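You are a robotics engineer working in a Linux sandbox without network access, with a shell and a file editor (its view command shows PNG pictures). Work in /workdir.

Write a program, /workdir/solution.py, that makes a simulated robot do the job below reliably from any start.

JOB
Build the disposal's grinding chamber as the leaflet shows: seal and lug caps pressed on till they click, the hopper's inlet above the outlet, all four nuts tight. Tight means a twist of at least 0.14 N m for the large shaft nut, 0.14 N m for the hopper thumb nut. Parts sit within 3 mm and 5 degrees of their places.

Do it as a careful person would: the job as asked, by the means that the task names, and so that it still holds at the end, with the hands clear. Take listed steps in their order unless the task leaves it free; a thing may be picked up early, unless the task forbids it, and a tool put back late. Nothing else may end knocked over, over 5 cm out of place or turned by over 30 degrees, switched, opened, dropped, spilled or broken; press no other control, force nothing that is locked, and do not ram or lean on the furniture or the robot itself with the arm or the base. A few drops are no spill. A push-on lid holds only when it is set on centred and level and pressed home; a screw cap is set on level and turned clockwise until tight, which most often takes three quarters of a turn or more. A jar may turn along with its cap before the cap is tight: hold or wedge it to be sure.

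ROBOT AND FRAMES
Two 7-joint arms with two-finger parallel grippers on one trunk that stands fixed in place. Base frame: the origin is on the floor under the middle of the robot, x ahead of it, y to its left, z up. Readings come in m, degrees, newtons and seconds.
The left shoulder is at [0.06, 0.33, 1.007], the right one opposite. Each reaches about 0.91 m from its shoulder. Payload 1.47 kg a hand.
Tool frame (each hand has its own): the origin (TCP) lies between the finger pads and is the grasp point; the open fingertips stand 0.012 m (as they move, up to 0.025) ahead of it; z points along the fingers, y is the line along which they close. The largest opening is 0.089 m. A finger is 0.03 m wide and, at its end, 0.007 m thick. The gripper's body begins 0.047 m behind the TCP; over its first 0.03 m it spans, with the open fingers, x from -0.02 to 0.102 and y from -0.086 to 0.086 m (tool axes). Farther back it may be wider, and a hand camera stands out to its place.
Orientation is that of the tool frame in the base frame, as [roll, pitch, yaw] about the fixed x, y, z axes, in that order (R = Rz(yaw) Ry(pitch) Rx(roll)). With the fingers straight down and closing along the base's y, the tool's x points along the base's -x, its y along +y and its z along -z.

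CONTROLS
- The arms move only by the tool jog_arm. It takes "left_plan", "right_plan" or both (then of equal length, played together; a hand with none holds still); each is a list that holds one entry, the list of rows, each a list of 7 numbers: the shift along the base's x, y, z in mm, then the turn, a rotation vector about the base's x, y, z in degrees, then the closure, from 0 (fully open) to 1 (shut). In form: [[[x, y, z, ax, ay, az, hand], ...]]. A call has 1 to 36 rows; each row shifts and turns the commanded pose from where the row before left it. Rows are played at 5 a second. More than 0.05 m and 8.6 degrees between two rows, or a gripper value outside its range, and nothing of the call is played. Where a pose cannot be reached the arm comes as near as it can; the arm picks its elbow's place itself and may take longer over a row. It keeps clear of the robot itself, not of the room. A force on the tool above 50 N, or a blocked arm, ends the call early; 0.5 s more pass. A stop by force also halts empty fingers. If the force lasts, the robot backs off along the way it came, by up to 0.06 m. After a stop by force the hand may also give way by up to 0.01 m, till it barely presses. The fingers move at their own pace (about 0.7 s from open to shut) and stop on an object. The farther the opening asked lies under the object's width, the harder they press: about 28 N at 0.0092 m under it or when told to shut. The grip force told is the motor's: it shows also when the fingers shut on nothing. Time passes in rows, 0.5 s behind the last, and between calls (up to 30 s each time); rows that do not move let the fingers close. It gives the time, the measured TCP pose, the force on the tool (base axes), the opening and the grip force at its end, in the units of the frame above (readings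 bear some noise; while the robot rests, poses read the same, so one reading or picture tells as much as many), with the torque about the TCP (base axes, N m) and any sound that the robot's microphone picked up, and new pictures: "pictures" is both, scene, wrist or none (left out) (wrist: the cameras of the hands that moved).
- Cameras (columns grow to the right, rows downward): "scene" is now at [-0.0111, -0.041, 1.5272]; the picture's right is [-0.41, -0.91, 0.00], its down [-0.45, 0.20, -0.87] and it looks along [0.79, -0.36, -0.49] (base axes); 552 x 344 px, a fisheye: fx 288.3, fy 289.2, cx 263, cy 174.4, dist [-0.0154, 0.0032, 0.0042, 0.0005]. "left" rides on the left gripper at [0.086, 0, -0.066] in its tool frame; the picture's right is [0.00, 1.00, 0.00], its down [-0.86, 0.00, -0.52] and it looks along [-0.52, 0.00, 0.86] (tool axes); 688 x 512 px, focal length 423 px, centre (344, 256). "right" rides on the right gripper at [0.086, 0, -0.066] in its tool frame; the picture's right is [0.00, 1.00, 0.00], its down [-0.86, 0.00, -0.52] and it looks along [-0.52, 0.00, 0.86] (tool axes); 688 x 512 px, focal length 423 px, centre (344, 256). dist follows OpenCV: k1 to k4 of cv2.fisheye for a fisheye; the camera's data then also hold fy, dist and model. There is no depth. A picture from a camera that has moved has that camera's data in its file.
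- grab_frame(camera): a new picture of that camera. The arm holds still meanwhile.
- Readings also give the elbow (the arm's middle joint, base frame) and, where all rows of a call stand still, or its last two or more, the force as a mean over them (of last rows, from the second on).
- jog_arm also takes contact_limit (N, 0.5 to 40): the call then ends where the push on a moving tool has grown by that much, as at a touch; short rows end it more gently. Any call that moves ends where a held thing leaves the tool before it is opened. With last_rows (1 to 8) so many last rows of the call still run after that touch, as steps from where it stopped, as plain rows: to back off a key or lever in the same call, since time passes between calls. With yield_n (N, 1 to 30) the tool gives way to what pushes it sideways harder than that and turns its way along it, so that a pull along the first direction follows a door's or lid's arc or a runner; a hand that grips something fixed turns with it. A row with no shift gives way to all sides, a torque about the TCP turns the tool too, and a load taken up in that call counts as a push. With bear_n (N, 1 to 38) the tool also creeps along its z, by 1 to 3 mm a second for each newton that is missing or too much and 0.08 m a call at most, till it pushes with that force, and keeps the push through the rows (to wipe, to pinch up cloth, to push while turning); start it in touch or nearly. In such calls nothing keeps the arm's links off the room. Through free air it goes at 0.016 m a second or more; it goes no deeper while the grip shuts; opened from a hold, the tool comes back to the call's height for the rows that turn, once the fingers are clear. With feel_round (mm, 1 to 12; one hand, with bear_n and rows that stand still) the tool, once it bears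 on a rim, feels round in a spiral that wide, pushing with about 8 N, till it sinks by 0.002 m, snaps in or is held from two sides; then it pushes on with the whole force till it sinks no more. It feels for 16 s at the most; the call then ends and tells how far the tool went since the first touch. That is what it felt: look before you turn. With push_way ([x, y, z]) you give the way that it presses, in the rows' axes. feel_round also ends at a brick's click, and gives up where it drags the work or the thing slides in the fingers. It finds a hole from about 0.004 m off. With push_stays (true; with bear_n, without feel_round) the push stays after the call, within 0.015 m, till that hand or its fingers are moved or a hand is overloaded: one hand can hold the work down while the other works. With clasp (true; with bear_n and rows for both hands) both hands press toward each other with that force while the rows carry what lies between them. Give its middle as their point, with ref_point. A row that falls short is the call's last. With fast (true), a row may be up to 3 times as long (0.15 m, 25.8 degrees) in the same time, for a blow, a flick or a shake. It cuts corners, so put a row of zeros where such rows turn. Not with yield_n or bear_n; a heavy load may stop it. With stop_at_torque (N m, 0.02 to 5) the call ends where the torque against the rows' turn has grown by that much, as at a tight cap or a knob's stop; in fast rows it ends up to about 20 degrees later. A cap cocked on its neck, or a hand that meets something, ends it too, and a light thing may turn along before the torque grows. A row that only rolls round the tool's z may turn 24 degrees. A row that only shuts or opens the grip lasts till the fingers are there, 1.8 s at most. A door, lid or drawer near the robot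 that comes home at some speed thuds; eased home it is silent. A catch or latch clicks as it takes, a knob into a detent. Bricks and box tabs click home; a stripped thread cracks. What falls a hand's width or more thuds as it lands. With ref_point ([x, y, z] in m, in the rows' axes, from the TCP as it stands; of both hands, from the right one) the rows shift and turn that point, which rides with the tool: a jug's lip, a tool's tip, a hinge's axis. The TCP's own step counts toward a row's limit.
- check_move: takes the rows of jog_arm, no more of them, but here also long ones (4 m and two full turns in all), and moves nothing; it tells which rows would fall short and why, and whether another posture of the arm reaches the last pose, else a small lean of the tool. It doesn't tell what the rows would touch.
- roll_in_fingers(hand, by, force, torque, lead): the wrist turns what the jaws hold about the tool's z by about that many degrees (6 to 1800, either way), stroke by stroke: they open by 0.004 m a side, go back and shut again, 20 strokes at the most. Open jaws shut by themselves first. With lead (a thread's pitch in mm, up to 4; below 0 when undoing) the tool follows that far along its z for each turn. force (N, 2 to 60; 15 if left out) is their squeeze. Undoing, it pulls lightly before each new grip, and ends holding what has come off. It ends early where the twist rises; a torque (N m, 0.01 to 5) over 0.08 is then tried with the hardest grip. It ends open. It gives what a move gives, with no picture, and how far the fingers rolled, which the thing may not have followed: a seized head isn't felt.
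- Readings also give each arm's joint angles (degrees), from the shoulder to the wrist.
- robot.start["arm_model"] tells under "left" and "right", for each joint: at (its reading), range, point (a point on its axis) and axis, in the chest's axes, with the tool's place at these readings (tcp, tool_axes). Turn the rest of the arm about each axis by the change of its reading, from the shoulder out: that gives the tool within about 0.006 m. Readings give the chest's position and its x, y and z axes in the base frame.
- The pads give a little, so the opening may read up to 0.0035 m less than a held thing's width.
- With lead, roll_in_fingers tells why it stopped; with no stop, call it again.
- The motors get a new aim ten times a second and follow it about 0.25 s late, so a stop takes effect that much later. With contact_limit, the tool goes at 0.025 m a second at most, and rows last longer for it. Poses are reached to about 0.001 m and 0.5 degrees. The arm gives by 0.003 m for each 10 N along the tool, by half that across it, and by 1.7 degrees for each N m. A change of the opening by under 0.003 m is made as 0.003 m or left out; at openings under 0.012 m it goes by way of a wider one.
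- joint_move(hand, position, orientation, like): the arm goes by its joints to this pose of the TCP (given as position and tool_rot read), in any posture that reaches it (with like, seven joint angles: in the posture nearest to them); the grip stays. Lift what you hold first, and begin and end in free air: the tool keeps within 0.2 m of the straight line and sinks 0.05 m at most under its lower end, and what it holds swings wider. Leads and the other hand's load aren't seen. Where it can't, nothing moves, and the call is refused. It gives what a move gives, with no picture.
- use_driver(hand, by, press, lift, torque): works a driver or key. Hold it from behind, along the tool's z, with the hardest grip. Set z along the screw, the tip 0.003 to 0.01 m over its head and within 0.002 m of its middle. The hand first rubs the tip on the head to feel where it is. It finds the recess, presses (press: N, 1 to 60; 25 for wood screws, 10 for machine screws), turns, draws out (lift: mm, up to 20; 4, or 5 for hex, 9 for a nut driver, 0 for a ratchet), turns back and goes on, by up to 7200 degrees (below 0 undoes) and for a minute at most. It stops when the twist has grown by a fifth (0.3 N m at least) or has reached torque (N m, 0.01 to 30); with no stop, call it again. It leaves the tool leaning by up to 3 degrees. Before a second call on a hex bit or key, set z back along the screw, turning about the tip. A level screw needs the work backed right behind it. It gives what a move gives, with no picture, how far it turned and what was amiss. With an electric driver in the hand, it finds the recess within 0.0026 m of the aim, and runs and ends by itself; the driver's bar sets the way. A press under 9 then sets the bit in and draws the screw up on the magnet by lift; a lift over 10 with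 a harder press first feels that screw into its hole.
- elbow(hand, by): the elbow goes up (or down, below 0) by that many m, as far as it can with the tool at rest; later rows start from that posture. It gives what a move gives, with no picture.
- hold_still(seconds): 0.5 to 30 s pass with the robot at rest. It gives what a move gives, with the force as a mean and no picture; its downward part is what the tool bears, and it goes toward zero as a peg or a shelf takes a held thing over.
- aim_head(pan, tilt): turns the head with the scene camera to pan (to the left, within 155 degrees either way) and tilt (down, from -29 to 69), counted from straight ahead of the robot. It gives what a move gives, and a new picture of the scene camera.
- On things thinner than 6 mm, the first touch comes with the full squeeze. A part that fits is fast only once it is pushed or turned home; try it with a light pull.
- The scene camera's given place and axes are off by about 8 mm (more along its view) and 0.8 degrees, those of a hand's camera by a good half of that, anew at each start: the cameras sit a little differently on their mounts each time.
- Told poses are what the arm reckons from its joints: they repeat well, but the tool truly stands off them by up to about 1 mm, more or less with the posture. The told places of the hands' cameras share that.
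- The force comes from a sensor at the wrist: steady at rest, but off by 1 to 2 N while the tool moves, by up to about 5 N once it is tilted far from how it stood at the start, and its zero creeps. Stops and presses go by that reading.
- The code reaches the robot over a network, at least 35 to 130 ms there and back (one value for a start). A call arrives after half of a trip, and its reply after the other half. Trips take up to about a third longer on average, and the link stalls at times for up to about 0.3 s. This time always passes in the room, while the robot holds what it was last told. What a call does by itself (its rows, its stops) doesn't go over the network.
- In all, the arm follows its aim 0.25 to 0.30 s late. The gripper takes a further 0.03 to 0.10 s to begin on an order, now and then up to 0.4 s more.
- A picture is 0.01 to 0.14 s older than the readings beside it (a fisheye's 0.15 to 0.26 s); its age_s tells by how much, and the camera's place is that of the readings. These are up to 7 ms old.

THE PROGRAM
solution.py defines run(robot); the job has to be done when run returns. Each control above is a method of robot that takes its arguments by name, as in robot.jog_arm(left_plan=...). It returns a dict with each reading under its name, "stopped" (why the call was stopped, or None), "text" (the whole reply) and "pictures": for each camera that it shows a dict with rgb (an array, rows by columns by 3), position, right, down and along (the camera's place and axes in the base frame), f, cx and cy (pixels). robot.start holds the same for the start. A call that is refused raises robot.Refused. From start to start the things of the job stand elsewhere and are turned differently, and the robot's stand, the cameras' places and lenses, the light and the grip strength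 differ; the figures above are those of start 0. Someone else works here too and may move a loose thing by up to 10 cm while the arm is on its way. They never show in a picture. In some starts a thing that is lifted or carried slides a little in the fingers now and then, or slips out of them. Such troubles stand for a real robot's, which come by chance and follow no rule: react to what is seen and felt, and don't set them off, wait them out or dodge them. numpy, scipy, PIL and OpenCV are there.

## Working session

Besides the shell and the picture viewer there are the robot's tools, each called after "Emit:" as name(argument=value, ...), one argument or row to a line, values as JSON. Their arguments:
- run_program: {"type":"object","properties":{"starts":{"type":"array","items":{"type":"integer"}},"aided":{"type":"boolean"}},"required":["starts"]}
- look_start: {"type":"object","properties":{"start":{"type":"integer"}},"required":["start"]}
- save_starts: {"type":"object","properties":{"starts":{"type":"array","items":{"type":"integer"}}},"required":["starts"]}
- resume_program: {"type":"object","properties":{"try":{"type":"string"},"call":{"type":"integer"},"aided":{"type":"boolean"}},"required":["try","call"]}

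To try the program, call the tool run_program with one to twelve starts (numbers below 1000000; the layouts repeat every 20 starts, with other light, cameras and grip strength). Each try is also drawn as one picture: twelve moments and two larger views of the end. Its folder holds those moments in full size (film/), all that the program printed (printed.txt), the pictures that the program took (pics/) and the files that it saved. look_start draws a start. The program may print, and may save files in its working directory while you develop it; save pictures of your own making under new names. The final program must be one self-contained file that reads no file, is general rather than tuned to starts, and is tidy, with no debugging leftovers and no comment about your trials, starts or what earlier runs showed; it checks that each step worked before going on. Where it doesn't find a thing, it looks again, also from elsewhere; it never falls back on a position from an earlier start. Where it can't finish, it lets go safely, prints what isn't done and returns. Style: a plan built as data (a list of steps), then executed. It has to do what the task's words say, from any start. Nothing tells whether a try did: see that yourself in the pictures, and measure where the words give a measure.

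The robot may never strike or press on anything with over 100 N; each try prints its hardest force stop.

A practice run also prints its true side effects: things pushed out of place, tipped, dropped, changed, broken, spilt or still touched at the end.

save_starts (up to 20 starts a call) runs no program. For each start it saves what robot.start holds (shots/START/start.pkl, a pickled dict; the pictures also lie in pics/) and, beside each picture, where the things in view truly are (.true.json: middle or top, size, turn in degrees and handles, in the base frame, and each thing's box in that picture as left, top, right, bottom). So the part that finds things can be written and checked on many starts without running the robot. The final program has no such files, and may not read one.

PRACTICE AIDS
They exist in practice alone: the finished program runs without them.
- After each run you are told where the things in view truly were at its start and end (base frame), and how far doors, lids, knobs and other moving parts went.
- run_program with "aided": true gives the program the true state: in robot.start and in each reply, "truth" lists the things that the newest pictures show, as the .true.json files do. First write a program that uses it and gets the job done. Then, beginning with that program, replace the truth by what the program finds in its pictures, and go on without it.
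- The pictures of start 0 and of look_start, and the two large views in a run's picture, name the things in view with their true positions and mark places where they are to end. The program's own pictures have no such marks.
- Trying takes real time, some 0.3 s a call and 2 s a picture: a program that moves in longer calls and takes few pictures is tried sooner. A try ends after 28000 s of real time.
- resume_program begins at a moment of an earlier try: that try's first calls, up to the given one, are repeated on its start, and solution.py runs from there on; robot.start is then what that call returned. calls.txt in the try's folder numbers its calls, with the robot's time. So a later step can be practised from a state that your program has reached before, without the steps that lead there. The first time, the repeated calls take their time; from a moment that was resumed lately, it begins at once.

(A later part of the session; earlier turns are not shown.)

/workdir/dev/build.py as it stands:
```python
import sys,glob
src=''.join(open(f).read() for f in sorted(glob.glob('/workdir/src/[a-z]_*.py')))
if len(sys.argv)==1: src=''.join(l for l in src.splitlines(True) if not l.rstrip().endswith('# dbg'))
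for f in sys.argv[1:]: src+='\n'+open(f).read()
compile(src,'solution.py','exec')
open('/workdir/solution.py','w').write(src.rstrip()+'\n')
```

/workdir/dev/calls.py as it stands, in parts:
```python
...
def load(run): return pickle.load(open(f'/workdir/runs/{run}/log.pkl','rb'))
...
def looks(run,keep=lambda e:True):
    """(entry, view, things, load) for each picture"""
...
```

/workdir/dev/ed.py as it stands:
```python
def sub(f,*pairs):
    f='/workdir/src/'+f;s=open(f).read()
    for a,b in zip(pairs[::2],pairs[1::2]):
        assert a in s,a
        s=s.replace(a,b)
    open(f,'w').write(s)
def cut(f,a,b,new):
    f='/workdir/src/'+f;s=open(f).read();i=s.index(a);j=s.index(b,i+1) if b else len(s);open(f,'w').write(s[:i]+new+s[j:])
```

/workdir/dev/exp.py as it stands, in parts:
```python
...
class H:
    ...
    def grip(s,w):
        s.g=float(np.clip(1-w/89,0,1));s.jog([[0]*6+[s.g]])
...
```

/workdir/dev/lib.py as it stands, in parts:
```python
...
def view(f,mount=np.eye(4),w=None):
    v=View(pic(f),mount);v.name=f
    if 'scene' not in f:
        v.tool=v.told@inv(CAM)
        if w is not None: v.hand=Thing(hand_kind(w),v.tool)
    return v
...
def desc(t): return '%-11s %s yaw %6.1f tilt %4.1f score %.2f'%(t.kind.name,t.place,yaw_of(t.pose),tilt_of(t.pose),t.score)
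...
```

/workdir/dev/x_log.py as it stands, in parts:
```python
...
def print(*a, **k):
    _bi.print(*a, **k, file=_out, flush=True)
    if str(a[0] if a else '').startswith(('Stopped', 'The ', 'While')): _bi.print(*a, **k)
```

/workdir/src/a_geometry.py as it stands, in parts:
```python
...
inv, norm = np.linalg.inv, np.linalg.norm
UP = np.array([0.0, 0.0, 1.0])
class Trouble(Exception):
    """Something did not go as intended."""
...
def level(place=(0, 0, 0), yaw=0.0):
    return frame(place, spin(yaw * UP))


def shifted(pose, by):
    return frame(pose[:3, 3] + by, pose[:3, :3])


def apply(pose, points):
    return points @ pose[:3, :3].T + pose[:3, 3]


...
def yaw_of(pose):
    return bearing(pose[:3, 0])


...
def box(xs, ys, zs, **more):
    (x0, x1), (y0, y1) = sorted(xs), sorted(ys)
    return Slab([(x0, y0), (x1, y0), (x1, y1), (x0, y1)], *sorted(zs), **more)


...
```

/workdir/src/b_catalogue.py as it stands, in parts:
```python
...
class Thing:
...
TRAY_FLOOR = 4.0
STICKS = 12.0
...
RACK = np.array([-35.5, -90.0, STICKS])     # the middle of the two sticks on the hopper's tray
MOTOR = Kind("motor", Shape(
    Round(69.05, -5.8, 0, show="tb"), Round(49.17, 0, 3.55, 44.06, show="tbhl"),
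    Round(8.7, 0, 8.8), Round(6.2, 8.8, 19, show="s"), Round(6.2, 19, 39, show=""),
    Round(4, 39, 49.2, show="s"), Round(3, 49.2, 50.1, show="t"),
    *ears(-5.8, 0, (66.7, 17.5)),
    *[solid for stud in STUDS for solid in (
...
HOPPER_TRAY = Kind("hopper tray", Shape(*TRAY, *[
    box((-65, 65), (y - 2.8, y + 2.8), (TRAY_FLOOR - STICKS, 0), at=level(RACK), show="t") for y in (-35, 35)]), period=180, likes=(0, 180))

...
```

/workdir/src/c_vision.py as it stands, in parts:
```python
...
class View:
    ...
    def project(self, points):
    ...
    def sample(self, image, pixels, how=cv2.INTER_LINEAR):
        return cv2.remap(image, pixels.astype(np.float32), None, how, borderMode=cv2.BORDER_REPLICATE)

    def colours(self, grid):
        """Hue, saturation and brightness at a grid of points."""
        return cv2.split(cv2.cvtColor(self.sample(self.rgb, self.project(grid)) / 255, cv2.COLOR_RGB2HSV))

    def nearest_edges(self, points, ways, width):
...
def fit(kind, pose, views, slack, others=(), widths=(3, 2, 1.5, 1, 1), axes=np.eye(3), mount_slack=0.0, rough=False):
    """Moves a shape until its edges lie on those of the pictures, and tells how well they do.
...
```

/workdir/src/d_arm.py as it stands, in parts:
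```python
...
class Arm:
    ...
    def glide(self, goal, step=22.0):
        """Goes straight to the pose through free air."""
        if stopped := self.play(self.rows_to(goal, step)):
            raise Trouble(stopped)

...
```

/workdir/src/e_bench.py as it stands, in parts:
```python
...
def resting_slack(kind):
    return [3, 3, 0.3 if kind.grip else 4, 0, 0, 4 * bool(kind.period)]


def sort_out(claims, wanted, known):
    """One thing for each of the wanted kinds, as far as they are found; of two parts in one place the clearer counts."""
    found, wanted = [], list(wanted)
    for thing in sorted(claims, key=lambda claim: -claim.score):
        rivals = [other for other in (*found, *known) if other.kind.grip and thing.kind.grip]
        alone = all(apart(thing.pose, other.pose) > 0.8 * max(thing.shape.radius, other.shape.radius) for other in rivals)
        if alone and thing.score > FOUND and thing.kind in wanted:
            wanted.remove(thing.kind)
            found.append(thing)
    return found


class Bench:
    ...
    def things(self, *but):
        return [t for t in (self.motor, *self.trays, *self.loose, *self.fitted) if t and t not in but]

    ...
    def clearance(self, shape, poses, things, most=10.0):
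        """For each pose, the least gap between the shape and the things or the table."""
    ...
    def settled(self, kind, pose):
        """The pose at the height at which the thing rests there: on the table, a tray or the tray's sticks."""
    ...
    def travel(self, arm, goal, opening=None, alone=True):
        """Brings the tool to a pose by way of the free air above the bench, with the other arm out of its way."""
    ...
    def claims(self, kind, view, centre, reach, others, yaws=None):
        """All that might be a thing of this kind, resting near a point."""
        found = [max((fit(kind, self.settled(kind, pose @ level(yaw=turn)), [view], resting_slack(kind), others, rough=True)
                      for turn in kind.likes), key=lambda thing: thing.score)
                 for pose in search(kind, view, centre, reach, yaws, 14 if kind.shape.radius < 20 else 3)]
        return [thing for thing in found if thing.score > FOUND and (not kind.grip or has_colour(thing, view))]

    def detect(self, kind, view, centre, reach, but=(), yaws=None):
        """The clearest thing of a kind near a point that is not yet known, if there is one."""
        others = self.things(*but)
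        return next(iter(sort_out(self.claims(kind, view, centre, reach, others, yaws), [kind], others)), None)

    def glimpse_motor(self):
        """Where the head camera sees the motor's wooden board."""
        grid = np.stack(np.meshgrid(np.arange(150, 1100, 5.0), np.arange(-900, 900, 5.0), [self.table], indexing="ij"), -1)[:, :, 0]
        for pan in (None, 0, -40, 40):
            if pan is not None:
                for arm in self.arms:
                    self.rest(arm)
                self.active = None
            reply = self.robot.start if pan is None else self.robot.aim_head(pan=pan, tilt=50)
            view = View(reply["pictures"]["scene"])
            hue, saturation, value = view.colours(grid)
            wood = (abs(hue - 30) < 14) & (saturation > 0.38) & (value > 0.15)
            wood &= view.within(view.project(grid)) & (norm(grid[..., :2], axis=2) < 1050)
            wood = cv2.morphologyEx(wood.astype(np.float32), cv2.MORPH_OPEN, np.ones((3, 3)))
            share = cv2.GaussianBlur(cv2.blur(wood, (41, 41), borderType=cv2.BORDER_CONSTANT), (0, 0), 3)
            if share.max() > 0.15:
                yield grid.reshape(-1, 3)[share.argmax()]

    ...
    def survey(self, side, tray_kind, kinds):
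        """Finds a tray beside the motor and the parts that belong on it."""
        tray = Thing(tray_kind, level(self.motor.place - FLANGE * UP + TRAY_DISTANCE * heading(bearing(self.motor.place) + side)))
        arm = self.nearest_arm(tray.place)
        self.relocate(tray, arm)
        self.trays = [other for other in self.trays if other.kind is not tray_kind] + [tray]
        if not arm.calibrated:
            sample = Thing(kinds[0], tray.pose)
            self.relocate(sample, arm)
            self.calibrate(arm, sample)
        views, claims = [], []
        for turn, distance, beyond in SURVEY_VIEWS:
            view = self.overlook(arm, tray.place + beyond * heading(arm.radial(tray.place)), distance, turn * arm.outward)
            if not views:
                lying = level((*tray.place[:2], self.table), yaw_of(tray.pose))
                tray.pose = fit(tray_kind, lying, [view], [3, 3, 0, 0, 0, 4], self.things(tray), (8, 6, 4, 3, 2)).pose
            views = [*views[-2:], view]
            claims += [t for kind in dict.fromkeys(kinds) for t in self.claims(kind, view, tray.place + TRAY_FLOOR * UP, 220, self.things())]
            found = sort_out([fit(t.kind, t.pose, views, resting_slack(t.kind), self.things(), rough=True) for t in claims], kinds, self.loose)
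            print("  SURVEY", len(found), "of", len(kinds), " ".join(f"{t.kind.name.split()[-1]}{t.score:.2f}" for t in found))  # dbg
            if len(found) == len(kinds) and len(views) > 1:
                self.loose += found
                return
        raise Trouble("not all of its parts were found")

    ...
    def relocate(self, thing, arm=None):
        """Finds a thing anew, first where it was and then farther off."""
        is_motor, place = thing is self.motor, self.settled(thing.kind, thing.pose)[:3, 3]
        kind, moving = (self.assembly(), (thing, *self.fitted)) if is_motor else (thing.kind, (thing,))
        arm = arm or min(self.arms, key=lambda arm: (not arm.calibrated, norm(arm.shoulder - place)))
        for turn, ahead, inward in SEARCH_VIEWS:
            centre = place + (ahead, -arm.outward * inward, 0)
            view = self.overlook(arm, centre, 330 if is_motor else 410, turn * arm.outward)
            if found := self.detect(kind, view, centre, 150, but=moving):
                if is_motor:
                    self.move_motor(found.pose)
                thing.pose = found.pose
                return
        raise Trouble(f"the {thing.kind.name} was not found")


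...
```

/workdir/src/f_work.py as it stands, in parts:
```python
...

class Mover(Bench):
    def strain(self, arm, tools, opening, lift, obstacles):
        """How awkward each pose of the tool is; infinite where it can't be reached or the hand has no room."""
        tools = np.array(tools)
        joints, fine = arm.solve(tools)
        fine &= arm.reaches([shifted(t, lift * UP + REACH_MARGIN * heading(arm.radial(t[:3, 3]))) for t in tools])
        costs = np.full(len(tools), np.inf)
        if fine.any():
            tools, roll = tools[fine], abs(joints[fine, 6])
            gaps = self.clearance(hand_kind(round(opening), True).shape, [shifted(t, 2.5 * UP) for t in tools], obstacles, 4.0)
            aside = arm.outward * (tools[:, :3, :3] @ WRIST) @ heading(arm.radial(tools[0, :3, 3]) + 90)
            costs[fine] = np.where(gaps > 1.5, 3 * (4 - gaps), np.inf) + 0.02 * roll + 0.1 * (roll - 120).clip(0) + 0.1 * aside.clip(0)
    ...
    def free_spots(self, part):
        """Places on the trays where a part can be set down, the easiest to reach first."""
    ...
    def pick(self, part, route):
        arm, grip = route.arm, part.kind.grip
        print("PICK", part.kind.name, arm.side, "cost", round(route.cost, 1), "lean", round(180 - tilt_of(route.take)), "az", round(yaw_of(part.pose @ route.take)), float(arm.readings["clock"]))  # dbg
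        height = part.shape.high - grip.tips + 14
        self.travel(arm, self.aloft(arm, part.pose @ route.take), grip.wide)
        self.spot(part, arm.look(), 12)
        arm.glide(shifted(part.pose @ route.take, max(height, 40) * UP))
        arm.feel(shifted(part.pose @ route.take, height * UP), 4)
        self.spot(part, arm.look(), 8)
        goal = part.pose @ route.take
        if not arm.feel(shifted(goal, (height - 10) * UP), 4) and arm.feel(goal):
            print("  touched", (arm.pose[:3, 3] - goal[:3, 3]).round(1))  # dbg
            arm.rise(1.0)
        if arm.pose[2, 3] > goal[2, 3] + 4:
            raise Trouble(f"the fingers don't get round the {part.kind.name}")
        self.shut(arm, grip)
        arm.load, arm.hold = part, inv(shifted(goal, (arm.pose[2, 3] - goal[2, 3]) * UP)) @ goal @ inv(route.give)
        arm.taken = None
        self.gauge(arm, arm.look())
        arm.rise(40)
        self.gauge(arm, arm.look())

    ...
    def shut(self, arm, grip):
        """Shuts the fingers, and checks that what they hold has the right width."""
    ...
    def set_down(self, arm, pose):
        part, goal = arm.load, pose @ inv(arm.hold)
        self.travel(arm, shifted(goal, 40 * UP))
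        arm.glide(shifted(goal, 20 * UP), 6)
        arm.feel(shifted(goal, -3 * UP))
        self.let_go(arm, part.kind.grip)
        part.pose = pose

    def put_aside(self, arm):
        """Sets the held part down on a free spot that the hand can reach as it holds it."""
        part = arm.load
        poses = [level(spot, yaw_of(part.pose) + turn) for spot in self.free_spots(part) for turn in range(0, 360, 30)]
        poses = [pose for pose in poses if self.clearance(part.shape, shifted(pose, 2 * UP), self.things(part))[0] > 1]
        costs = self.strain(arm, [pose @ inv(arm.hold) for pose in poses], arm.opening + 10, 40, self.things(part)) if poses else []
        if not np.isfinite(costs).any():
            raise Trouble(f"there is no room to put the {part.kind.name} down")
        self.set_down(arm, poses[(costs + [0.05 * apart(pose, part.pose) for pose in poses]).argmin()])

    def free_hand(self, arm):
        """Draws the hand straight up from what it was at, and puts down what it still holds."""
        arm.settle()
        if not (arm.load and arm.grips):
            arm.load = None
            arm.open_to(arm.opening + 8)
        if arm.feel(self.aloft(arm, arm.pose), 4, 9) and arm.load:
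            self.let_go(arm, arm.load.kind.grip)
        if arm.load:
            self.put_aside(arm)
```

```bash
cd /workdir/dev && python3 - <<'E'
from ed import *
sub('b_catalogue.py','''    box((-65, 65), (y - 2.8, y + 2.8), (TRAY_FLOOR - STICKS, 0), at=level(RACK), show="t") for y in (-35, 35)]), period=180, likes=(0, 180))''',
'''    box((-65, 65), (y - 2.8, y + 2.8), (TRAY_FLOOR - STICKS, 0), at=level(RACK), show="") for y in (-35, 35)]), period=180)''')
sub('c_vision.py','''        """Hue, saturation and brightness at a grid of points."""
        return cv2.split(cv2.cvtColor(self.sample(self.rgb, self.project(grid)) / 255, cv2.COLOR_RGB2HSV))
''','''        """Hue, saturation and brightness at a grid of points, with the picture's colour cast taken out."""
        some = self.rgb[::4, ::4] + 5
        white = 255 * np.median(some / some.mean(2, keepdims=True), (0, 1))
        return cv2.split(cv2.cvtColor(self.sample(self.rgb, self.project(grid)) / white, cv2.COLOR_RGB2HSV))
''')
sub('e_bench.py','''def sort_out(''','''def refine(kind, pose, views, others, turns):
    """Fits a resting thing to the views, after the one of the turns that they bear out best."""
    fits = [fit(kind, pose @ level(yaw=turn), views, resting_slack(kind), others, rough=True) for turn in turns]
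    return max(fits, key=lambda thing: thing.support)


def orient(tray, view):
    """Turns a tray end for end if the colour of the wooden sticks shows at its other end."""
    sticks = RACK + np.array([[(x, y, 0) for x in range(-65, 66, 3)] for y in (-38, -35, -32, 32, 35, 38)])
    tray.pose = max((tray.pose, tray.pose @ level(yaw=180)), key=lambda pose: np.prod(view.colours(apply(pose, sticks))[1:], 0).mean())


def sort_out(''',
'''        found = [max((fit(kind, self.settled(kind, pose @ level(yaw=turn)), [view], resting_slack(kind), others, rough=True)
                      for turn in kind.likes), key=lambda thing: thing.score)
''','''        found = [refine(kind, self.settled(kind, pose), [view], others, kind.likes if yaws is None else (0,))
''',
'''(abs(hue - 30) < 14) & (saturation > 0.38) & (value > 0.15)''','''(abs(hue - 32) < 12) & (saturation > 0.35) & (value > 0.12)''',
'''if share.max() > 0.15:''','''if share.max() > 0.1:''',
'''        self.relocate(tray, arm)
''','''        orient(tray, self.relocate(tray, arm))
''',
'''(8, 6, 4, 3, 2)).pose
''','''(8, 6, 4, 3, 2)).pose
                orient(tray, view)
''',
'''sort_out([fit(t.kind, t.pose, views, resting_slack(t.kind), self.things(), rough=True) for t in claims], kinds, self.loose)''',
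'''sort_out([refine(t.kind, t.pose, views, self.things(), t.kind.likes) for t in claims], kinds, self.loose)''',
'''"""Finds a thing anew, first where it was and then farther off."""''','''"""Finds a thing anew, first where it was and then farther off, and returns the view that shows it."""''',
'''                thing.pose = found.pose
                return
''','''                thing.pose = found.pose
                return view
''')
sub('f_work.py','''class Mover(Bench):
''','''class Mover(Bench):
    berth = None                # where the last part was picked up

''','''        self.shut(arm, grip)
        arm.load, arm.hold = part,''','''        self.shut(arm, grip)
        self.berth = part.pose
        arm.load, arm.hold = part,''',
'''        self.travel(arm, shifted(goal, 40 * UP))
        arm.glide(shifted(goal, 20 * UP), 6)
''','''        self.travel(arm, shifted(goal, 40 * UP))
''')
cut('f_work.py','    def put_aside','    def free_hand','''    def put_aside(self, arm):
        """Sets the held part down where it came from, or else on a free spot that the hand can reach as it holds it."""
        part, others = arm.load, self.things(arm.load)
        for place in [self.berth[:3, 3], *self.free_spots(part)]:
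            poses = [level(place, yaw_of(self.berth) + turn) for turn in range(0, 360, 15)]
            costs = self.strain(arm, [pose @ inv(arm.hold) for pose in poses], part.kind.grip.wide, 40, others)
            costs[self.clearance(part.shape, [shifted(pose, 2 * UP) for pose in poses], others) < 0.5] = np.inf
            if np.isfinite(costs).any():
                return self.set_down(arm, poses[costs.argmin()])
        raise Trouble(f"there is no room to put the {part.kind.name} down")

''')
E
cat mock.py | head -60; python3 build.py x_log.py
```

```text
"""kinematic dry run of the whole plan with perfect vision"""
import lib
from lib import *
from lay import things
NAMES={'compact disposal motor':MOTOR,'shaft spacer':SPACER,'flywheel':FLYWHEEL,'swivel lug':LUG,'grind ring':RING,'body gasket':GASKET,'hopper':HOPPER,'shaft seal':SEAL,'large shaft nut':SHAFT_NUT,'lug cap':CAP,'hopper thumb nut':THUMB_NUT}
OFF={MOTOR:(0,1.5),HOPPER:(0,8.4),LUG:(3.5,0)}
def world(s):
    out=[]
    for n,L in things(s).items():
        for t in L:
            if n in NAMES:
                k=NAMES[n];z=861 if k is MOTOR else t['foot_top_z'][0]*1000
                out.append(Thing(k,level((t['centre'][0]*1000,t['centre'][1]*1000,z),t['yaw'])@level(-np.r_[OFF.get(k,(0,0)),0])))
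    seal=[t for t in out if t.kind is SEAL][0];gas=[t for t in out if t.kind is GASKET][0]
    out+=[Thing(PARTS_TRAY,seal.pose@level((85,117,-4))),Thing(HOPPER_TRAY,gas.pose@level(-RACK))]
    return out
class Robot:
    class Refused(Exception): pass
    def __init__(s,n):
        s.start=pickle.load(open(f'/workdir/shots/{n}/start.pkl','rb'));s.o=dict(s.start);s.calls=0;s.b=None;s.worst=(99,'')
    def put(s,h,T):
        arm=s.b.arms[h=='right'];q,ok=arm.solve(T)
        if not ok[0] and abs(q[0,6])<ROLL_LIMIT-1: print('   UNREACHABLE',h,T[:3,3],q[0].round())
        if h=='right': s.ey=min(getattr(s,'ey',0),arm.forward(q)[3][0,3,1])
        s.o=dict(s.o);s.o[h+'_position']=T[:3,3]/1000;s.o[h+'_tool_rot']=Rotation.from_matrix(T[:3,:3]).as_euler('xyz',degrees=True);s.o[h+'_joint angles']=q[0];s.o['text']='heard: snap';s.calls+=1;s.o['stopped']=None;return s.o
    def joint_move(s,hand,position,orientation,like):
        arm=s.b.arms[hand=='right'];q0=arm.reading('joint angles');R,p,_,_=arm.forward(q0+np.linspace(0,1,25)[:,None]*(np.array(like)-q0));Ts=np.array([frame(b,a) for a,b in zip(R,p)])
        if s.b.motor:
            g=s.b.clearance(hand_kind(round(arm.opening),True).shape,Ts,s.b.things(arm.load),60).min()
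            if arm.load: g=min(g,s.b.clearance(arm.load.shape,Ts@arm.hold,s.b.things(arm.load),60).min())
            if g<25: print('   LOW SWING',hand,round(g),Ts[0,:3,3],position)
        return s.put(hand,frame(np.array(position)*1000,Rotation.from_euler('xyz',orientation,degrees=True).as_matrix()))
    def jog_arm(s,left_plan=None,right_plan=None,**k):
        h='left' if left_plan else 'right';rows=(left_plan or right_plan)[0];arm=s.b.arms[h=='right'];T=arm.pose;assert len(rows)<=36;Ts=[]
        for r in rows: T=frame(T[:3,3]+r[:3],spin(r[3:6])@T[:3,:3]);Ts.append(T)
        if s.b.motor and 'contact_limit' not in k and norm(rows[0][:3])>13:
            g=s.b.clearance(hand_kind(round(arm.opening),True).shape,Ts[1:] or Ts,s.b.things(arm.load),60).min()
            if arm.load: g=min(g,s.b.clearance(arm.load.shape,np.array(Ts)@arm.hold,s.b.things(arm.load),60).min())
            if g<3: print('   CLOSE GLIDE',h,round(g),Ts[0][:3,3],T[:3,3])
        s.put(h,T);w=(1-rows[-1][6])*89
        near=[t for t in s.b.loose if apart(t.pose,T)<t.kind.grip.offset+15 and T[2,3]<t.place[2]+t.shape.high+22+10*('stop_at_torque' in k)]
        s.o[h+'_opening']=max([w]+[t.kind.grip.width for t in near[:1]])/1000
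        s.o[h+'_moment']=[0,0,.25*(rows[0][5]==-3)]
        if 'stop_at_torque' in k: s.o['stopped']='torque'
        if 'contact_limit' in k and arm.load and rows[0][2]<-1 and s.b.cur.blind and apart(arm.load.pose,s.b.motor.pose)<100: s.put(h,shifted(T,(3+s.b.cur.rests-1)*UP))
        if 'contact_limit' in k and abs(rows[0][2])<.1: s.o['stopped']='touch'
        return s.o
    def hold_still(s,seconds): s.calls+=1;return s.o
class Dry(Builder):
    def track(s,*a): return True
    def spot(s,*a): return True
    def examine(s,t,*a): return t
    def gauge(s,*a): pass
    def relocate(s,t,arm=None): s.overlook(arm,t.place,330)
    def locate(s,arm,step): s.part.pose=s.seat(step);return True
    def shut(s,arm,grip): arm.open_to(grip.width-grip.squeeze)
    def calibrate(s,arm,t): arm.calibrated=True;print('   CALIBRATE',arm.side)
Arm.look=lambda s:None;Arm.grips=property(lambda s:True)
import builtins;P=builtins.print
def quiet(*a,**k):
```

```bash
cd /workdir/dev && python3 - <<'E'
from ed import *
sub('f_work.py','self.berth = part.pose','self.berth = self.settled(part.kind, part.pose)')
E
python3 build.py x_log.py; cat > t8.py <<'E'
from calls import *
import itertools
class R: 
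    start=pickle.load(open('/workdir/shots/0/start.pkl','rb'))
for run in ('025_start47','025_start52','025_start54','024_start26','025_start56'):
    L=load(run);S=[e for e in L if e['name']=='step' and e['step']==2][0];b=Bench(R())
    S3=[e for e in L if e['name']=='step' and e['step']==3][0];T={n:p for n,p,_,_ in S3['saved']['things']}
    b.motor=Thing(MOTOR,T['motor'])
    for e,v,_,_ in looks(run,lambda e:S['n']<e['n']<=S3['n'] and 'calibrate' not in e['state']['where']):
        t=b.detect(HOPPER_TRAY,v,T['hopper tray'][:3,3]+(40,30,0),150)
        if t: orient(t,v)
        print(run,e['n'],t and desc(t))
E
python3 t8.py
```

```text
025_start47 40 hopper tray [687.59 153.94 734.9 ] yaw  -89.7 tilt  0.0 score 0.96
025_start47 43 hopper tray [687.74 156.48 735.37] yaw  -89.7 tilt  0.0 score 0.86
025_start47 79 hopper tray [687.17 148.22 739.83] yaw  -90.2 tilt  0.0 score 0.96
025_start47 83 hopper tray [686.72 150.53 738.96] yaw  -90.1 tilt  0.0 score 0.93
025_start52 40 hopper tray [745.94 221.5  744.65] yaw  -84.6 tilt  0.0 score 0.90
025_start52 43 hopper tray [746.63 221.39 746.2 ] yaw  -84.7 tilt  0.0 score 0.94
025_start52 79 hopper tray [745.83 215.42 739.93] yaw  -85.0 tilt  0.0 score 0.78
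025_start52 83 hopper tray [743.03 212.72 739.93] yaw  -85.0 tilt  0.0 score 0.91
025_start54 40 hopper tray [705.81 252.64 745.77] yaw  -81.0 tilt  0.0 score 0.93
025_start54 43 hopper tray [705.48 253.42 744.86] yaw  -80.9 tilt  0.0 score 0.84
025_start54 79 hopper tray [710.6  257.45 739.82] yaw  -80.5 tilt  0.0 score 0.96
025_start54 83 hopper tray [707.31 256.93 739.78] yaw  -80.5 tilt  0.0 score 0.89
024_start26 39 hopper tray [ 764.38 -318.03  740.21] yaw -126.1 tilt  0.0 score 0.80
024_start26 42 hopper tray [ 762.19 -318.54  739.75] yaw -126.8 tilt  0.0 score 0.97
024_start26 46 hopper tray [ 763.53 -315.68  739.06] yaw -126.8 tilt  0.0 score 0.68
025_start56 40 hopper tray [452.42 268.26 734.43] yaw  -93.4 tilt  0.0 score 0.95
025_start56 43 hopper tray [452.5  268.03 735.05] yaw  -93.5 tilt  0.0 score 0.83
025_start56 79 hopper tray [454.13 266.06 740.22] yaw  -93.1 tilt  0.0 score 0.94
025_start56 83 hopper tray [453.59 263.55 739.88] yaw  -93.1 tilt  0.0 score 0.92
```

Emit:
run_program(
  starts=[40,44,47,53,55,57,41,43,45,46,49,50],
  aided=true,
)

```text
start 40: the program ran to its end; ended at 1386 s after 681 calls; force stops 0; side effects: none; picture: runs/028_start40/film.png
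truly, at the start (base frame, m): compact disposal motor middle [0.667, -0.132, 0.825], turned -97.0 degrees; shaft spacer middle [0.564, -0.398, 0.749], turned -83.0 degrees; flywheel middle [0.791, -0.464, 0.754], turned -83.0 degrees; swivel lug middle [0.615, -0.34, 0.748], turned -83.0 degrees; swivel lug middle [0.622, -0.395, 0.748], turned -83.0 degrees; grind ring middle [0.773, -0.344, 0.762], turned -83.0 degrees; body gasket middle [0.591, 0.199, 0.756], turned -90.0 degrees; hopper middle [0.744, 0.146, 0.796], turned -90.0 degrees; shaft seal middle [0.557, -0.343, 0.748], turned -83.0 degrees; large shaft nut middle [0.57, -0.454, 0.75], turned -83.0 degrees; lug cap middle [0.628, -0.447, 0.749], turned -83.0 degrees; lug cap middle [0.634, -0.503, 0.749], turned -83.0 degrees; hopper thumb nut middle [0.577, -0.51, 0.75], turned -83.0 degrees; hopper thumb nut middle [0.679, -0.385, 0.75], turned -83.0 degrees; hopper thumb nut middle [0.685, -0.441, 0.75], turned -83.0 degrees
truly, at the end (base frame, m): compact disposal motor middle [0.66, -0.13, 0.825], turned -99.0 degrees; flywheel middle [0.658, -0.13, 0.89], turned -98.0 degrees; swivel lug middle [0.661, -0.102, 0.889], turned -97.0 degrees; grind ring middle [0.658, -0.13, 0.879], turned -32.0 degrees; hopper middle [0.668, -0.132, 0.922], turned -99.0 degrees; large shaft nut middle [0.658, -0.13, 0.907], turned 19.0 degrees; lug cap middle [0.662, -0.099, 0.899], turned 28.0 degrees; lug cap middle [0.654, -0.16, 0.899], turned 26.0 degrees
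While fitting a swivel lug: stopped in row 4 (right hand): the held thing left the tool; the commanded pose is now the measured one.
The grinding chamber is built.

start 44: the program ran to its end; ended at 1623 s after 734 calls; force stops 0; side effects: none; picture: runs/028_start44/film.png
truly, at the start (base frame, m): compact disposal motor middle [0.673, -0.077, 0.825], turned 103.0 degrees; shaft spacer middle [0.617, -0.321, 0.749], turned -97.0 degrees; flywheel middle [0.822, -0.438, 0.754], turned -97.0 degrees; swivel lug middle [0.681, -0.276, 0.748], turned -97.0 degrees; swivel lug middle [0.674, -0.332, 0.748], turned -97.0 degrees; grind ring middle [0.833, -0.317, 0.762], turned -97.0 degrees; body gasket middle [0.66, 0.238, 0.756], turned -93.0 degrees; hopper middle [0.81, 0.176, 0.796], turned -93.0 degrees; shaft seal middle [0.623, -0.266, 0.748], turned -97.0 degrees; large shaft nut middle [0.61, -0.377, 0.75], turned -97.0 degrees; lug cap middle [0.668, -0.384, 0.749], turned -97.0 degrees; lug cap middle [0.661, -0.439, 0.749], turned -97.0 degrees; hopper thumb nut middle [0.604, -0.433, 0.75], turned -97.0 degrees; hopper thumb nut middle [0.732, -0.335, 0.75], turned -97.0 degrees; hopper thumb nut middle [0.725, -0.391, 0.75], turned -97.0 degrees
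truly, at the end (base frame, m): compact disposal motor middle [0.667, -0.082, 0.825], turned 103.0 degrees; flywheel middle [0.669, -0.082, 0.89], turned -77.0 degrees; swivel lug middle [0.675, -0.109, 0.889], turned 103.0 degrees; swivel lug middle [0.66, -0.048, 0.889], turned 105.0 degrees; grind ring middle [0.668, -0.081, 0.879], turned -98.0 degrees; hopper middle [0.661, -0.084, 0.922], turned 104.0 degrees; large shaft nut middle [0.669, -0.081, 0.907], turned 4.0 degrees; lug cap middle [0.676, -0.112, 0.899], turned -145.0 degrees; lug cap middle [0.661, -0.051, 0.899], turned -142.0 degrees; hopper thumb nut middle [0.695, 0.007, 0.88], turned 23.0 degrees; hopper thumb nut middle [0.579, -0.103, 0.88], turned 90.0 degrees; hopper thumb nut middle [0.732, -0.148, 0.88], turned -111.0 degrees
While fitting a swivel lug: the swivel lug is no longer where it was.
While fitting a hopper: the hopper has slid in the fingers.
The grinding chamber is built.

start 47: the program ran to its end; ended at 1417 s after 662 calls; force stops 0; side effects: none; picture: runs/028_start47/film.png
truly, at the start (base frame, m): compact disposal motor middle [0.612, -0.135, 0.825], turned 9.0 degrees; shaft spacer middle [0.578, -0.387, 0.749], turned -90.0 degrees; flywheel middle [0.796, -0.48, 0.754], turned -90.0 degrees; swivel lug middle [0.636, -0.335, 0.748], turned -90.0 degrees; swivel lug middle [0.636, -0.391, 0.748], turned -90.0 degrees; grind ring middle [0.792, -0.358, 0.762], turned -90.0 degrees; body gasket middle [0.598, 0.184, 0.756], turned -90.0 degrees; hopper middle [0.751, 0.131, 0.796], turned -90.0 degrees; shaft seal middle [0.578, -0.331, 0.748], turned -90.0 degrees; large shaft nut middle [0.578, -0.443, 0.75], turned -90.0 degrees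; lug cap middle [0.636, -0.444, 0.749], turned -90.0 degrees; lug cap middle [0.636, -0.5, 0.749], turned -90.0 degrees; hopper thumb nut middle [0.578, -0.499, 0.75], turned -90.0 degrees; hopper thumb nut middle [0.694, -0.388, 0.75], turned -90.0 degrees; hopper thumb nut middle [0.694, -0.444, 0.75], turned -90.0 degrees; flywheel tray middle [0.696, -0.416, 0.745], turned -90.0 degrees
truly, at the end (base frame, m): compact disposal motor middle [0.612, -0.135, 0.825], turned 9.0 degrees; flywheel middle [0.612, -0.136, 0.89], turned 8.0 degrees; swivel lug middle [0.585, -0.14, 0.889], turned 9.0 degrees; swivel lug middle [0.646, -0.132, 0.889], turned 9.0 degrees; grind ring middle [0.612, -0.137, 0.879], turned -51.0 degrees; hopper middle [0.611, -0.128, 0.922], turned 9.0 degrees; large shaft nut middle [0.612, -0.136, 0.907], turned 8.0 degrees; lug cap middle [0.581, -0.14, 0.899], turned -51.0 degrees; lug cap middle [0.642, -0.132, 0.899], turned -53.0 degrees; hopper thumb nut middle [0.597, -0.045, 0.88], turned 56.0 degrees
While fitting a thumb nut: the thumb nut is no longer where it was.
The grinding chamber is built.

start 53: the program ran to its end; ended at 1476 s after 690 calls; force stops 0; side effects: none; picture: runs/028_start53/film.png
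truly, at the start (base frame, m): compact disposal motor middle [0.7, -0.02, 0.825], turned 17.0 degrees; shaft spacer middle [0.602, -0.267, 0.749], turned -88.0 degrees; flywheel middle [0.822, -0.353, 0.754], turned -88.0 degrees; swivel lug middle [0.658, -0.213, 0.748], turned -88.0 degrees; swivel lug middle [0.66, -0.269, 0.748], turned -88.0 degrees; grind ring middle [0.815, -0.231, 0.762], turned -88.0 degrees; body gasket middle [0.651, 0.294, 0.756], turned -86.0 degrees; hopper middle [0.806, 0.251, 0.796], turned -86.0 degrees; shaft seal middle [0.6, -0.211, 0.748], turned -88.0 degrees; large shaft nut middle [0.603, -0.323, 0.75], turned -88.0 degrees; lug cap middle [0.661, -0.322, 0.749], turned -88.0 degrees; lug cap middle [0.663, -0.378, 0.749], turned -88.0 degrees; hopper thumb nut middle [0.605, -0.379, 0.75], turned -88.0 degrees; hopper thumb nut middle [0.718, -0.264, 0.75], turned -88.0 degrees; hopper thumb nut middle [0.719, -0.32, 0.75], turned -88.0 degrees
truly, at the end (base frame, m): compact disposal motor middle [0.689, -0.025, 0.825], turned 17.0 degrees; flywheel middle [0.689, -0.026, 0.89], turned -163.0 degrees; swivel lug middle [0.662, -0.034, 0.889], turned 19.0 degrees; swivel lug middle [0.721, -0.016, 0.889], turned 16.0 degrees; grind ring middle [0.689, -0.026, 0.879], turned 4.0 degrees; hopper middle [0.687, -0.018, 0.922], turned 17.0 degrees; large shaft nut middle [0.689, -0.026, 0.907], turned 8.0 degrees; lug cap middle [0.659, -0.035, 0.899], turned -57.0 degrees; lug cap middle [0.719, -0.017, 0.899], turned -42.0 degrees; hopper thumb nut middle [0.779, -0.047, 0.88], turned -48.0 degrees; hopper thumb nut middle [0.663, 0.062, 0.88], turned 59.0 degrees; hopper thumb nut middle [0.626, -0.093, 0.88], turned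 174.0 degrees
While fitting a thumb nut: stopped in row 4 (right hand): the held thing left the tool; the commanded pose is now the measured one.
The grinding chamber is built.

start 55: the program ran to its end; ended at 1503 s after 737 calls; force stops 0; side effects: none; picture: runs/028_start55/film.png
truly, at the start (base frame, m): compact disposal motor middle [0.677, -0.06, 0.825], turned 8.0 degrees; shaft spacer middle [0.549, -0.304, 0.749], turned -93.0 degrees; flywheel middle [0.746, -0.415, 0.754], turned 19.0 degrees; swivel lug middle [0.609, -0.254, 0.748], turned -93.0 degrees; swivel lug middle [0.607, -0.31, 0.748], turned -93.0 degrees; grind ring middle [0.764, -0.284, 0.762], turned -93.0 degrees; body gasket middle [0.595, 0.24, 0.756], turned -90.0 degrees; hopper middle [0.748, 0.187, 0.796], turned -90.0 degrees; shaft seal middle [0.552, -0.248, 0.748], turned -93.0 degrees; large shaft nut middle [0.547, -0.36, 0.75], turned -93.0 degrees; lug cap middle [0.605, -0.363, 0.749], turned -93.0 degrees; lug cap middle [0.602, -0.419, 0.749], turned -93.0 degrees; hopper thumb nut middle [0.544, -0.416, 0.75], turned -93.0 degrees; hopper thumb nut middle [0.665, -0.309, 0.75], turned -93.0 degrees; hopper thumb nut middle [0.662, -0.365, 0.75], turned -93.0 degrees
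truly, at the end (base frame, m): compact disposal motor middle [0.672, -0.064, 0.825], turned 5.0 degrees; flywheel middle [0.672, -0.066, 0.89], turned 6.0 degrees; swivel lug middle [0.644, -0.069, 0.889], turned 2.0 degrees; swivel lug middle [0.706, -0.062, 0.889], turned 7.0 degrees; grind ring middle [0.671, -0.066, 0.879], turned -73.0 degrees; hopper middle [0.671, -0.057, 0.922], turned 5.0 degrees; large shaft nut middle [0.672, -0.066, 0.907], turned -4.0 degrees; lug cap middle [0.641, -0.069, 0.899], turned -54.0 degrees; lug cap middle [0.702, -0.063, 0.899], turned -57.0 degrees; hopper thumb nut middle [0.755, -0.105, 0.88], turned -75.0 degrees; hopper thumb nut middle [0.664, 0.026, 0.88], turned 39.0 degrees; hopper thumb nut middle [0.597, -0.119, 0.88], turned 155.0 degrees
While fitting a shaft seal: the shaft seal is no longer where it was.
While fitting a swivel lug: the swivel lug has slid in the fingers.
The grinding chamber is built.

start 57: the program ran to its end; ended at 1994 s after 932 calls; force stops 0; side effects: none; picture: runs/028_start57/film.png
truly, at the start (base frame, m): compact disposal motor middle [0.683, -0.034, 0.825], turned 86.0 degrees; shaft spacer middle [0.61, -0.312, 0.749], turned -87.0 degrees; flywheel middle [0.832, -0.395, 0.754], turned -87.0 degrees; swivel lug middle [0.665, -0.257, 0.748], turned -87.0 degrees; swivel lug middle [0.668, -0.313, 0.748], turned -87.0 degrees; grind ring middle [0.822, -0.273, 0.762], turned -87.0 degrees; body gasket middle [0.684, 0.271, 0.756], turned -91.0 degrees; hopper middle [0.836, 0.216, 0.796], turned -91.0 degrees; shaft seal middle [0.607, -0.256, 0.748], turned -87.0 degrees; large shaft nut middle [0.612, -0.368, 0.75], turned -87.0 degrees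; lug cap middle [0.67, -0.366, 0.749], turned -87.0 degrees; lug cap middle [0.673, -0.422, 0.749], turned -87.0 degrees; hopper thumb nut middle [0.615, -0.424, 0.75], turned -87.0 degrees; hopper thumb nut middle [0.726, -0.307, 0.75], turned -87.0 degrees; hopper thumb nut middle [0.728, -0.363, 0.75], turned -87.0 degrees; flywheel tray middle [0.729, -0.335, 0.745], turned -87.0 degrees
truly, at the end (base frame, m): compact disposal motor middle [0.675, -0.04, 0.825], turned 87.0 degrees; flywheel middle [0.676, -0.04, 0.89], turned -93.0 degrees; swivel lug middle [0.674, -0.067, 0.889], turned 89.0 degrees; swivel lug middle [0.677, -0.005, 0.889], turned 88.0 degrees; grind ring middle [0.676, -0.04, 0.879], turned -2.0 degrees; hopper middle [0.668, -0.04, 0.922], turned 88.0 degrees; large shaft nut middle [0.677, -0.04, 0.907], turned 26.0 degrees; lug cap middle [0.675, -0.071, 0.899], turned 15.0 degrees; lug cap middle [0.677, -0.009, 0.899], turned 33.0 degrees; hopper thumb nut middle [0.726, 0.038, 0.88], turned 16.0 degrees; hopper thumb nut middle [0.585, -0.036, 0.88], turned 106.0 degrees; hopper thumb nut middle [0.719, -0.122, 0.88], turned -118.0 degrees
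While fitting a swivel lug: stopped in row 4 (right hand): the held thing left the tool; the commanded pose is now the measured one.
While fitting a lug cap: the lug cap has slid in the fingers.
While fitting a lug cap: the lug cap has slid in the fingers.
While fitting a lug cap: it does not click.
While fitting a body gasket: stopped (left hand): the held thing left the tool; the commanded pose is now the measured one.
While fitting a hopper: the hopper has slid in the fingers.
While fitting a hopper: the hopper has slid in the fingers.
While fitting a thumb nut: the thumb nut is no longer where it was.
The grinding chamber is built.

start 41: the program ran to its end; ended at 583 s after 301 calls; force stops 0; side effects: none; picture: runs/028_start41/film.png
truly, at the start (base frame, m): compact disposal motor middle [0.447, -0.023, 0.825], turned -93.0 degrees; shaft spacer middle [0.288, -0.282, 0.749], turned -90.0 degrees; flywheel middle [0.506, -0.375, 0.754], turned -90.0 degrees; swivel lug middle [0.347, -0.229, 0.748], turned -90.0 degrees; swivel lug middle [0.346, -0.285, 0.748], turned -90.0 degrees; grind ring middle [0.502, -0.253, 0.762], turned -90.0 degrees; body gasket middle [0.375, 0.305, 0.756], turned -92.0 degrees; hopper middle [0.525, 0.246, 0.796], turned -92.0 degrees; shaft seal middle [0.289, -0.226, 0.748], turned -90.0 degrees; large shaft nut middle [0.288, -0.338, 0.75], turned -90.0 degrees; lug cap middle [0.346, -0.338, 0.749], turned -90.0 degrees; lug cap middle [0.346, -0.394, 0.749], turned -90.0 degrees; hopper thumb nut middle [0.288, -0.394, 0.75], turned -90.0 degrees; hopper thumb nut middle [0.404, -0.282, 0.75], turned -90.0 degrees; hopper thumb nut middle [0.404, -0.338, 0.75], turned -90.0 degrees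; flywheel tray middle [0.406, -0.31, 0.745], turned -90.0 degrees
truly, at the end (base frame, m): compact disposal motor middle [0.447, -0.023, 0.825], turned -93.0 degrees; shaft spacer middle [0.288, -0.282, 0.749], turned -90.0 degrees; flywheel middle [0.506, -0.375, 0.754], turned -90.0 degrees; swivel lug middle [0.347, -0.229, 0.748], turned -90.0 degrees; swivel lug middle [0.346, -0.285, 0.748], turned -90.0 degrees; grind ring middle [0.502, -0.253, 0.762], turned -90.0 degrees; body gasket middle [0.375, 0.305, 0.756], turned -92.0 degrees; hopper middle [0.525, 0.246, 0.796], turned -92.0 degrees; shaft seal middle [0.445, -0.023, 0.866], turned -51.0 degrees; large shaft nut middle [0.288, -0.338, 0.75], turned -90.0 degrees; lug cap middle [0.346, -0.338, 0.749], turned -90.0 degrees; lug cap middle [0.346, -0.394, 0.749], turned -90.0 degrees; hopper thumb nut middle [0.288, -0.394, 0.75], turned -90.0 degrees; flywheel tray middle [0.406, -0.31, 0.745], turned -90.0 degrees; hopper tray middle [0.463, 0.267, 0.746], turned -92.0 degrees
While fitting a shaft seal: stopped in row 2 (right hand): the held thing left the tool; the commanded pose is now the measured one.
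While fitting a shaft seal: it does not click.
While fitting a shaft seal: it does not click.
While fitting a shaft seal: it does not click.
While fitting a shaft seal: it does not click.
While fitting a shaft seal: it does not click.
While fitting a shaft seal: it does not click.
While fitting a shaft seal: it does not click.
Stopped while fitting a shaft seal: it went wrong too often.

start 43: the program ran to its end; ended at 1563 s after 793 calls; force stops 0; side effects: none; picture: runs/028_start43/film.png
truly, at the start (base frame, m): compact disposal motor middle [0.679, -0.068, 0.825], turned -94.0 degrees; shaft spacer middle [0.573, -0.329, 0.749], turned -88.0 degrees; flywheel middle [0.794, -0.413, 0.754], turned -88.0 degrees; swivel lug middle [0.629, -0.274, 0.748], turned -88.0 degrees; swivel lug middle [0.631, -0.33, 0.748], turned -88.0 degrees; grind ring middle [0.786, -0.291, 0.762], turned -88.0 degrees; body gasket middle [0.642, 0.256, 0.756], turned -96.0 degrees; hopper middle [0.788, 0.187, 0.796], turned -96.0 degrees; shaft seal middle [0.571, -0.273, 0.748], turned -88.0 degrees; large shaft nut middle [0.575, -0.385, 0.75], turned -88.0 degrees; lug cap middle [0.633, -0.383, 0.749], turned -88.0 degrees; lug cap middle [0.635, -0.439, 0.749], turned -88.0 degrees; hopper thumb nut middle [0.577, -0.441, 0.75], turned -88.0 degrees; hopper thumb nut middle [0.689, -0.325, 0.75], turned -88.0 degrees; hopper thumb nut middle [0.691, -0.381, 0.75], turned -88.0 degrees; hopper tray middle [0.728, 0.211, 0.746], turned -96.0 degrees
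truly, at the end (base frame, m): compact disposal motor middle [0.615, -0.09, 0.825], turned -97.0 degrees; flywheel middle [0.614, -0.09, 0.89], turned -96.0 degrees; grind ring middle [0.614, -0.091, 0.879], turned -17.0 degrees; body gasket middle [0.639, -0.083, 0.892], turned -120.0 degrees; hopper middle [0.795, 0.189, 0.8], turned -97.0 degrees
While fitting a shaft spacer: the shaft spacer is no longer where it was.
While fitting a body gasket: the body gasket has slid in the fingers.
While fitting a body gasket: the body gasket has slipped out of the fingers.
While fitting a hopper: the hopper has slid in the fingers.
While fitting a hopper: it does not go on.
While fitting a hopper: the hopper has slid in the fingers.
While fitting a hopper: the hopper has slid in the fingers.
While fitting a hopper: it does not go on.
While fitting a hopper: the hopper is no longer where it was.
While fitting a hopper: the hopper is no longer where it was.
While fitting a hopper: the hopper is no longer where it was.
Stopped while fitting a hopper: it went wrong too often.

start 45: the program ran to its end; ended at 1458 s after 736 calls; force stops 0; side effects: none; picture: runs/028_start45/film.png
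truly, at the start (base frame, m): compact disposal motor middle [0.618, -0.117, 0.825], turned -8.0 degrees; shaft spacer middle [0.567, -0.393, 0.749], turned -85.0 degrees; flywheel middle [0.793, -0.464, 0.754], turned -85.0 degrees; swivel lug middle [0.62, -0.335, 0.748], turned -85.0 degrees; swivel lug middle [0.625, -0.391, 0.748], turned -85.0 degrees; grind ring middle [0.777, -0.343, 0.762], turned -85.0 degrees; body gasket middle [0.621, 0.194, 0.756], turned -94.0 degrees; hopper middle [0.769, 0.13, 0.796], turned -94.0 degrees; shaft seal middle [0.562, -0.337, 0.748], turned -85.0 degrees; large shaft nut middle [0.572, -0.448, 0.75], turned -85.0 degrees; lug cap middle [0.63, -0.443, 0.749], turned -85.0 degrees; lug cap middle [0.635, -0.499, 0.749], turned -85.0 degrees; hopper thumb nut middle [0.578, -0.504, 0.75], turned -85.0 degrees; hopper thumb nut middle [0.683, -0.382, 0.75], turned -85.0 degrees; hopper thumb nut middle [0.688, -0.437, 0.75], turned -85.0 degrees; flywheel tray middle [0.687, -0.409, 0.745], turned -85.0 degrees
truly, at the end (base frame, m): compact disposal motor middle [0.618, -0.117, 0.825], turned -8.0 degrees; flywheel middle [0.618, -0.119, 0.89], turned -8.0 degrees; swivel lug middle [0.591, -0.115, 0.889], turned -9.0 degrees; grind ring middle [0.617, -0.118, 0.879], turned -72.0 degrees; body gasket middle [0.632, -0.145, 0.894], turned -176.0 degrees; hopper middle [0.625, 0.201, 0.804], turned -15.0 degrees; large shaft nut middle [0.618, -0.118, 0.907], turned 22.0 degrees; lug cap middle [0.588, -0.114, 0.899], turned -64.0 degrees; hopper thumb nut middle [0.683, -0.382, 0.75], turned -85.0 degrees
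While fitting a grind ring: the grind ring has slid in the fingers.
While fitting a body gasket: stopped in row 4 (left hand): the held thing left the tool; the commanded pose is now the measured one.
While fitting a body gasket: stopped (left hand): the held thing left the tool; the commanded pose is now the measured one.
While fitting a hopper: it does not go on.
While fitting a hopper: it does not go on.
While fitting a hopper: the motor is no longer where it was.
While fitting a hopper: the motor is no longer where it was.
While fitting a hopper: the motor is no longer where it was.
While fitting a hopper: the motor is no longer where it was.
While fitting a hopper: the motor is no longer where it was.
While fitting a hopper: the hopper has slid in the fingers.
Stopped while fitting a hopper: it went wrong too often.

start 46: the program ran to its end; ended at 1291 s after 578 calls; force stops 0; side effects: none; picture: runs/028_start46/film.png
truly, at the start (base frame, m): compact disposal motor middle [0.519, -0.472, 0.825], turned -54.0 degrees; shaft spacer middle [0.277, -0.572, 0.749], turned -134.0 degrees; flywheel middle [0.371, -0.79, 0.754], turned -134.0 degrees; swivel lug middle [0.355, -0.575, 0.748], turned -134.0 degrees; swivel lug middle [0.317, -0.615, 0.748], turned -134.0 degrees; grind ring middle [0.452, -0.699, 0.762], turned -134.0 degrees; body gasket middle [0.713, -0.236, 0.756], turned -127.0 degrees; hopper middle [0.804, -0.37, 0.796], turned -127.0 degrees; shaft seal middle [0.316, -0.532, 0.748], turned -134.0 degrees; large shaft nut middle [0.238, -0.613, 0.75], turned -134.0 degrees; lug cap middle [0.28, -0.653, 0.749], turned -134.0 degrees; lug cap middle [0.242, -0.693, 0.749], turned -134.0 degrees; hopper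 thumb nut middle [0.2, -0.653, 0.75], turned -134.0 degrees; hopper thumb nut middle [0.361, -0.653, 0.75], turned -134.0 degrees; hopper thumb nut middle [0.322, -0.693, 0.75], turned -134.0 degrees; flywheel tray middle [0.343, -0.674, 0.745], turned -134.0 degrees
truly, at the end (base frame, m): compact disposal motor middle [0.519, -0.472, 0.825], turned -54.0 degrees; body gasket middle [0.517, -0.472, 0.865], turned -134.0 degrees; hopper middle [0.524, -0.467, 0.922], turned -54.0 degrees
The grinding chamber is built.

start 49: the program ran to its end; ended at 1635 s after 786 calls; force stops 0; side effects: none; picture: runs/028_start49/film.png
truly, at the start (base frame, m): compact disposal motor middle [0.733, -0.108, 0.825], turned -85.0 degrees; shaft spacer middle [0.601, -0.413, 0.749], turned -83.0 degrees; flywheel middle [0.828, -0.479, 0.754], turned -83.0 degrees; swivel lug middle [0.653, -0.354, 0.748], turned -83.0 degrees; swivel lug middle [0.659, -0.41, 0.748], turned -83.0 degrees; grind ring middle [0.811, -0.359, 0.762], turned -83.0 degrees; body gasket middle [0.645, 0.191, 0.756], turned -89.0 degrees; hopper middle [0.799, 0.142, 0.796], turned -89.0 degrees; shaft seal middle [0.595, -0.357, 0.748], turned -83.0 degrees; large shaft nut middle [0.608, -0.468, 0.75], turned -83.0 degrees; lug cap middle [0.665, -0.462, 0.749], turned -83.0 degrees; lug cap middle [0.672, -0.518, 0.749], turned -83.0 degrees; hopper thumb nut middle [0.614, -0.524, 0.75], turned -83.0 degrees; hopper thumb nut middle [0.717, -0.4, 0.75], turned -83.0 degrees; hopper thumb nut middle [0.723, -0.455, 0.75], turned -83.0 degrees; hopper tray middle [0.736, 0.158, 0.746], turned -89.0 degrees
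truly, at the end (base frame, m): compact disposal motor middle [0.723, -0.108, 0.825], turned -90.0 degrees; flywheel middle [0.721, -0.108, 0.89], turned -90.0 degrees; swivel lug middle [0.721, -0.081, 0.889], turned -90.0 degrees; swivel lug middle [0.721, -0.142, 0.889], turned -90.0 degrees; grind ring middle [0.721, -0.108, 0.879], turned 19.0 degrees; hopper middle [0.731, -0.108, 0.922], turned -90.0 degrees; large shaft nut middle [0.722, -0.108, 0.907], turned 18.0 degrees; lug cap middle [0.721, -0.077, 0.899], turned 37.0 degrees; lug cap middle [0.721, -0.139, 0.899], turned 33.0 degrees
While fitting a grind ring: the grind ring has slid in the fingers.
While fitting a grind ring: the grind ring has slid in the fingers.
While fitting a grind ring: the grind ring has slid in the fingers.
The grinding chamber is built.

start 50: the program ran to its end; ended at 1656 s after 787 calls; force stops 0; side effects: none; picture: runs/028_start50/film.png
truly, at the start (base frame, m): compact disposal motor middle [0.688, -0.076, 0.825], turned -96.0 degrees; shaft spacer middle [0.564, -0.309, 0.749], turned -92.0 degrees; flywheel middle [0.779, -0.408, 0.754], turned -92.0 degrees; swivel lug middle [0.624, -0.259, 0.748], turned -92.0 degrees; swivel lug middle [0.622, -0.315, 0.748], turned -92.0 degrees; grind ring middle [0.779, -0.286, 0.762], turned -92.0 degrees; body gasket middle [0.62, 0.23, 0.756], turned -85.0 degrees; hopper middle [0.777, 0.19, 0.796], turned -85.0 degrees; shaft seal middle [0.566, -0.253, 0.748], turned -92.0 degrees; large shaft nut middle [0.562, -0.365, 0.75], turned -92.0 degrees; lug cap middle [0.62, -0.367, 0.749], turned -92.0 degrees; lug cap middle [0.618, -0.423, 0.749], turned -92.0 degrees; hopper thumb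 nut middle [0.56, -0.421, 0.75], turned -92.0 degrees; hopper thumb nut middle [0.68, -0.313, 0.75], turned -92.0 degrees; hopper thumb nut middle [0.678, -0.369, 0.75], turned -92.0 degrees
truly, at the end (base frame, m): compact disposal motor middle [0.689, -0.076, 0.825], turned -102.0 degrees; flywheel middle [0.687, -0.076, 0.89], turned -103.0 degrees; swivel lug middle [0.692, -0.049, 0.889], turned -102.0 degrees; grind ring middle [0.686, -0.076, 0.879], turned -44.0 degrees; hopper middle [0.696, -0.078, 0.922], turned -102.0 degrees; large shaft nut middle [0.687, -0.076, 0.907], turned -3.0 degrees; lug cap middle [0.693, -0.046, 0.899], turned 18.0 degrees; lug cap middle [0.68, -0.106, 0.899], turned 13.0 degrees; hopper thumb nut middle [0.626, -0.144, 0.88], turned -175.0 degrees
While fitting a grind ring: the grind ring has slid in the fingers.
While fitting a grind ring: the grind ring has slid in the fingers.
While fitting a grind ring: the grind ring has slid in the fingers.
While fitting a grind ring: the grind ring has slid in the fingers.
The grinding chamber is built.
```

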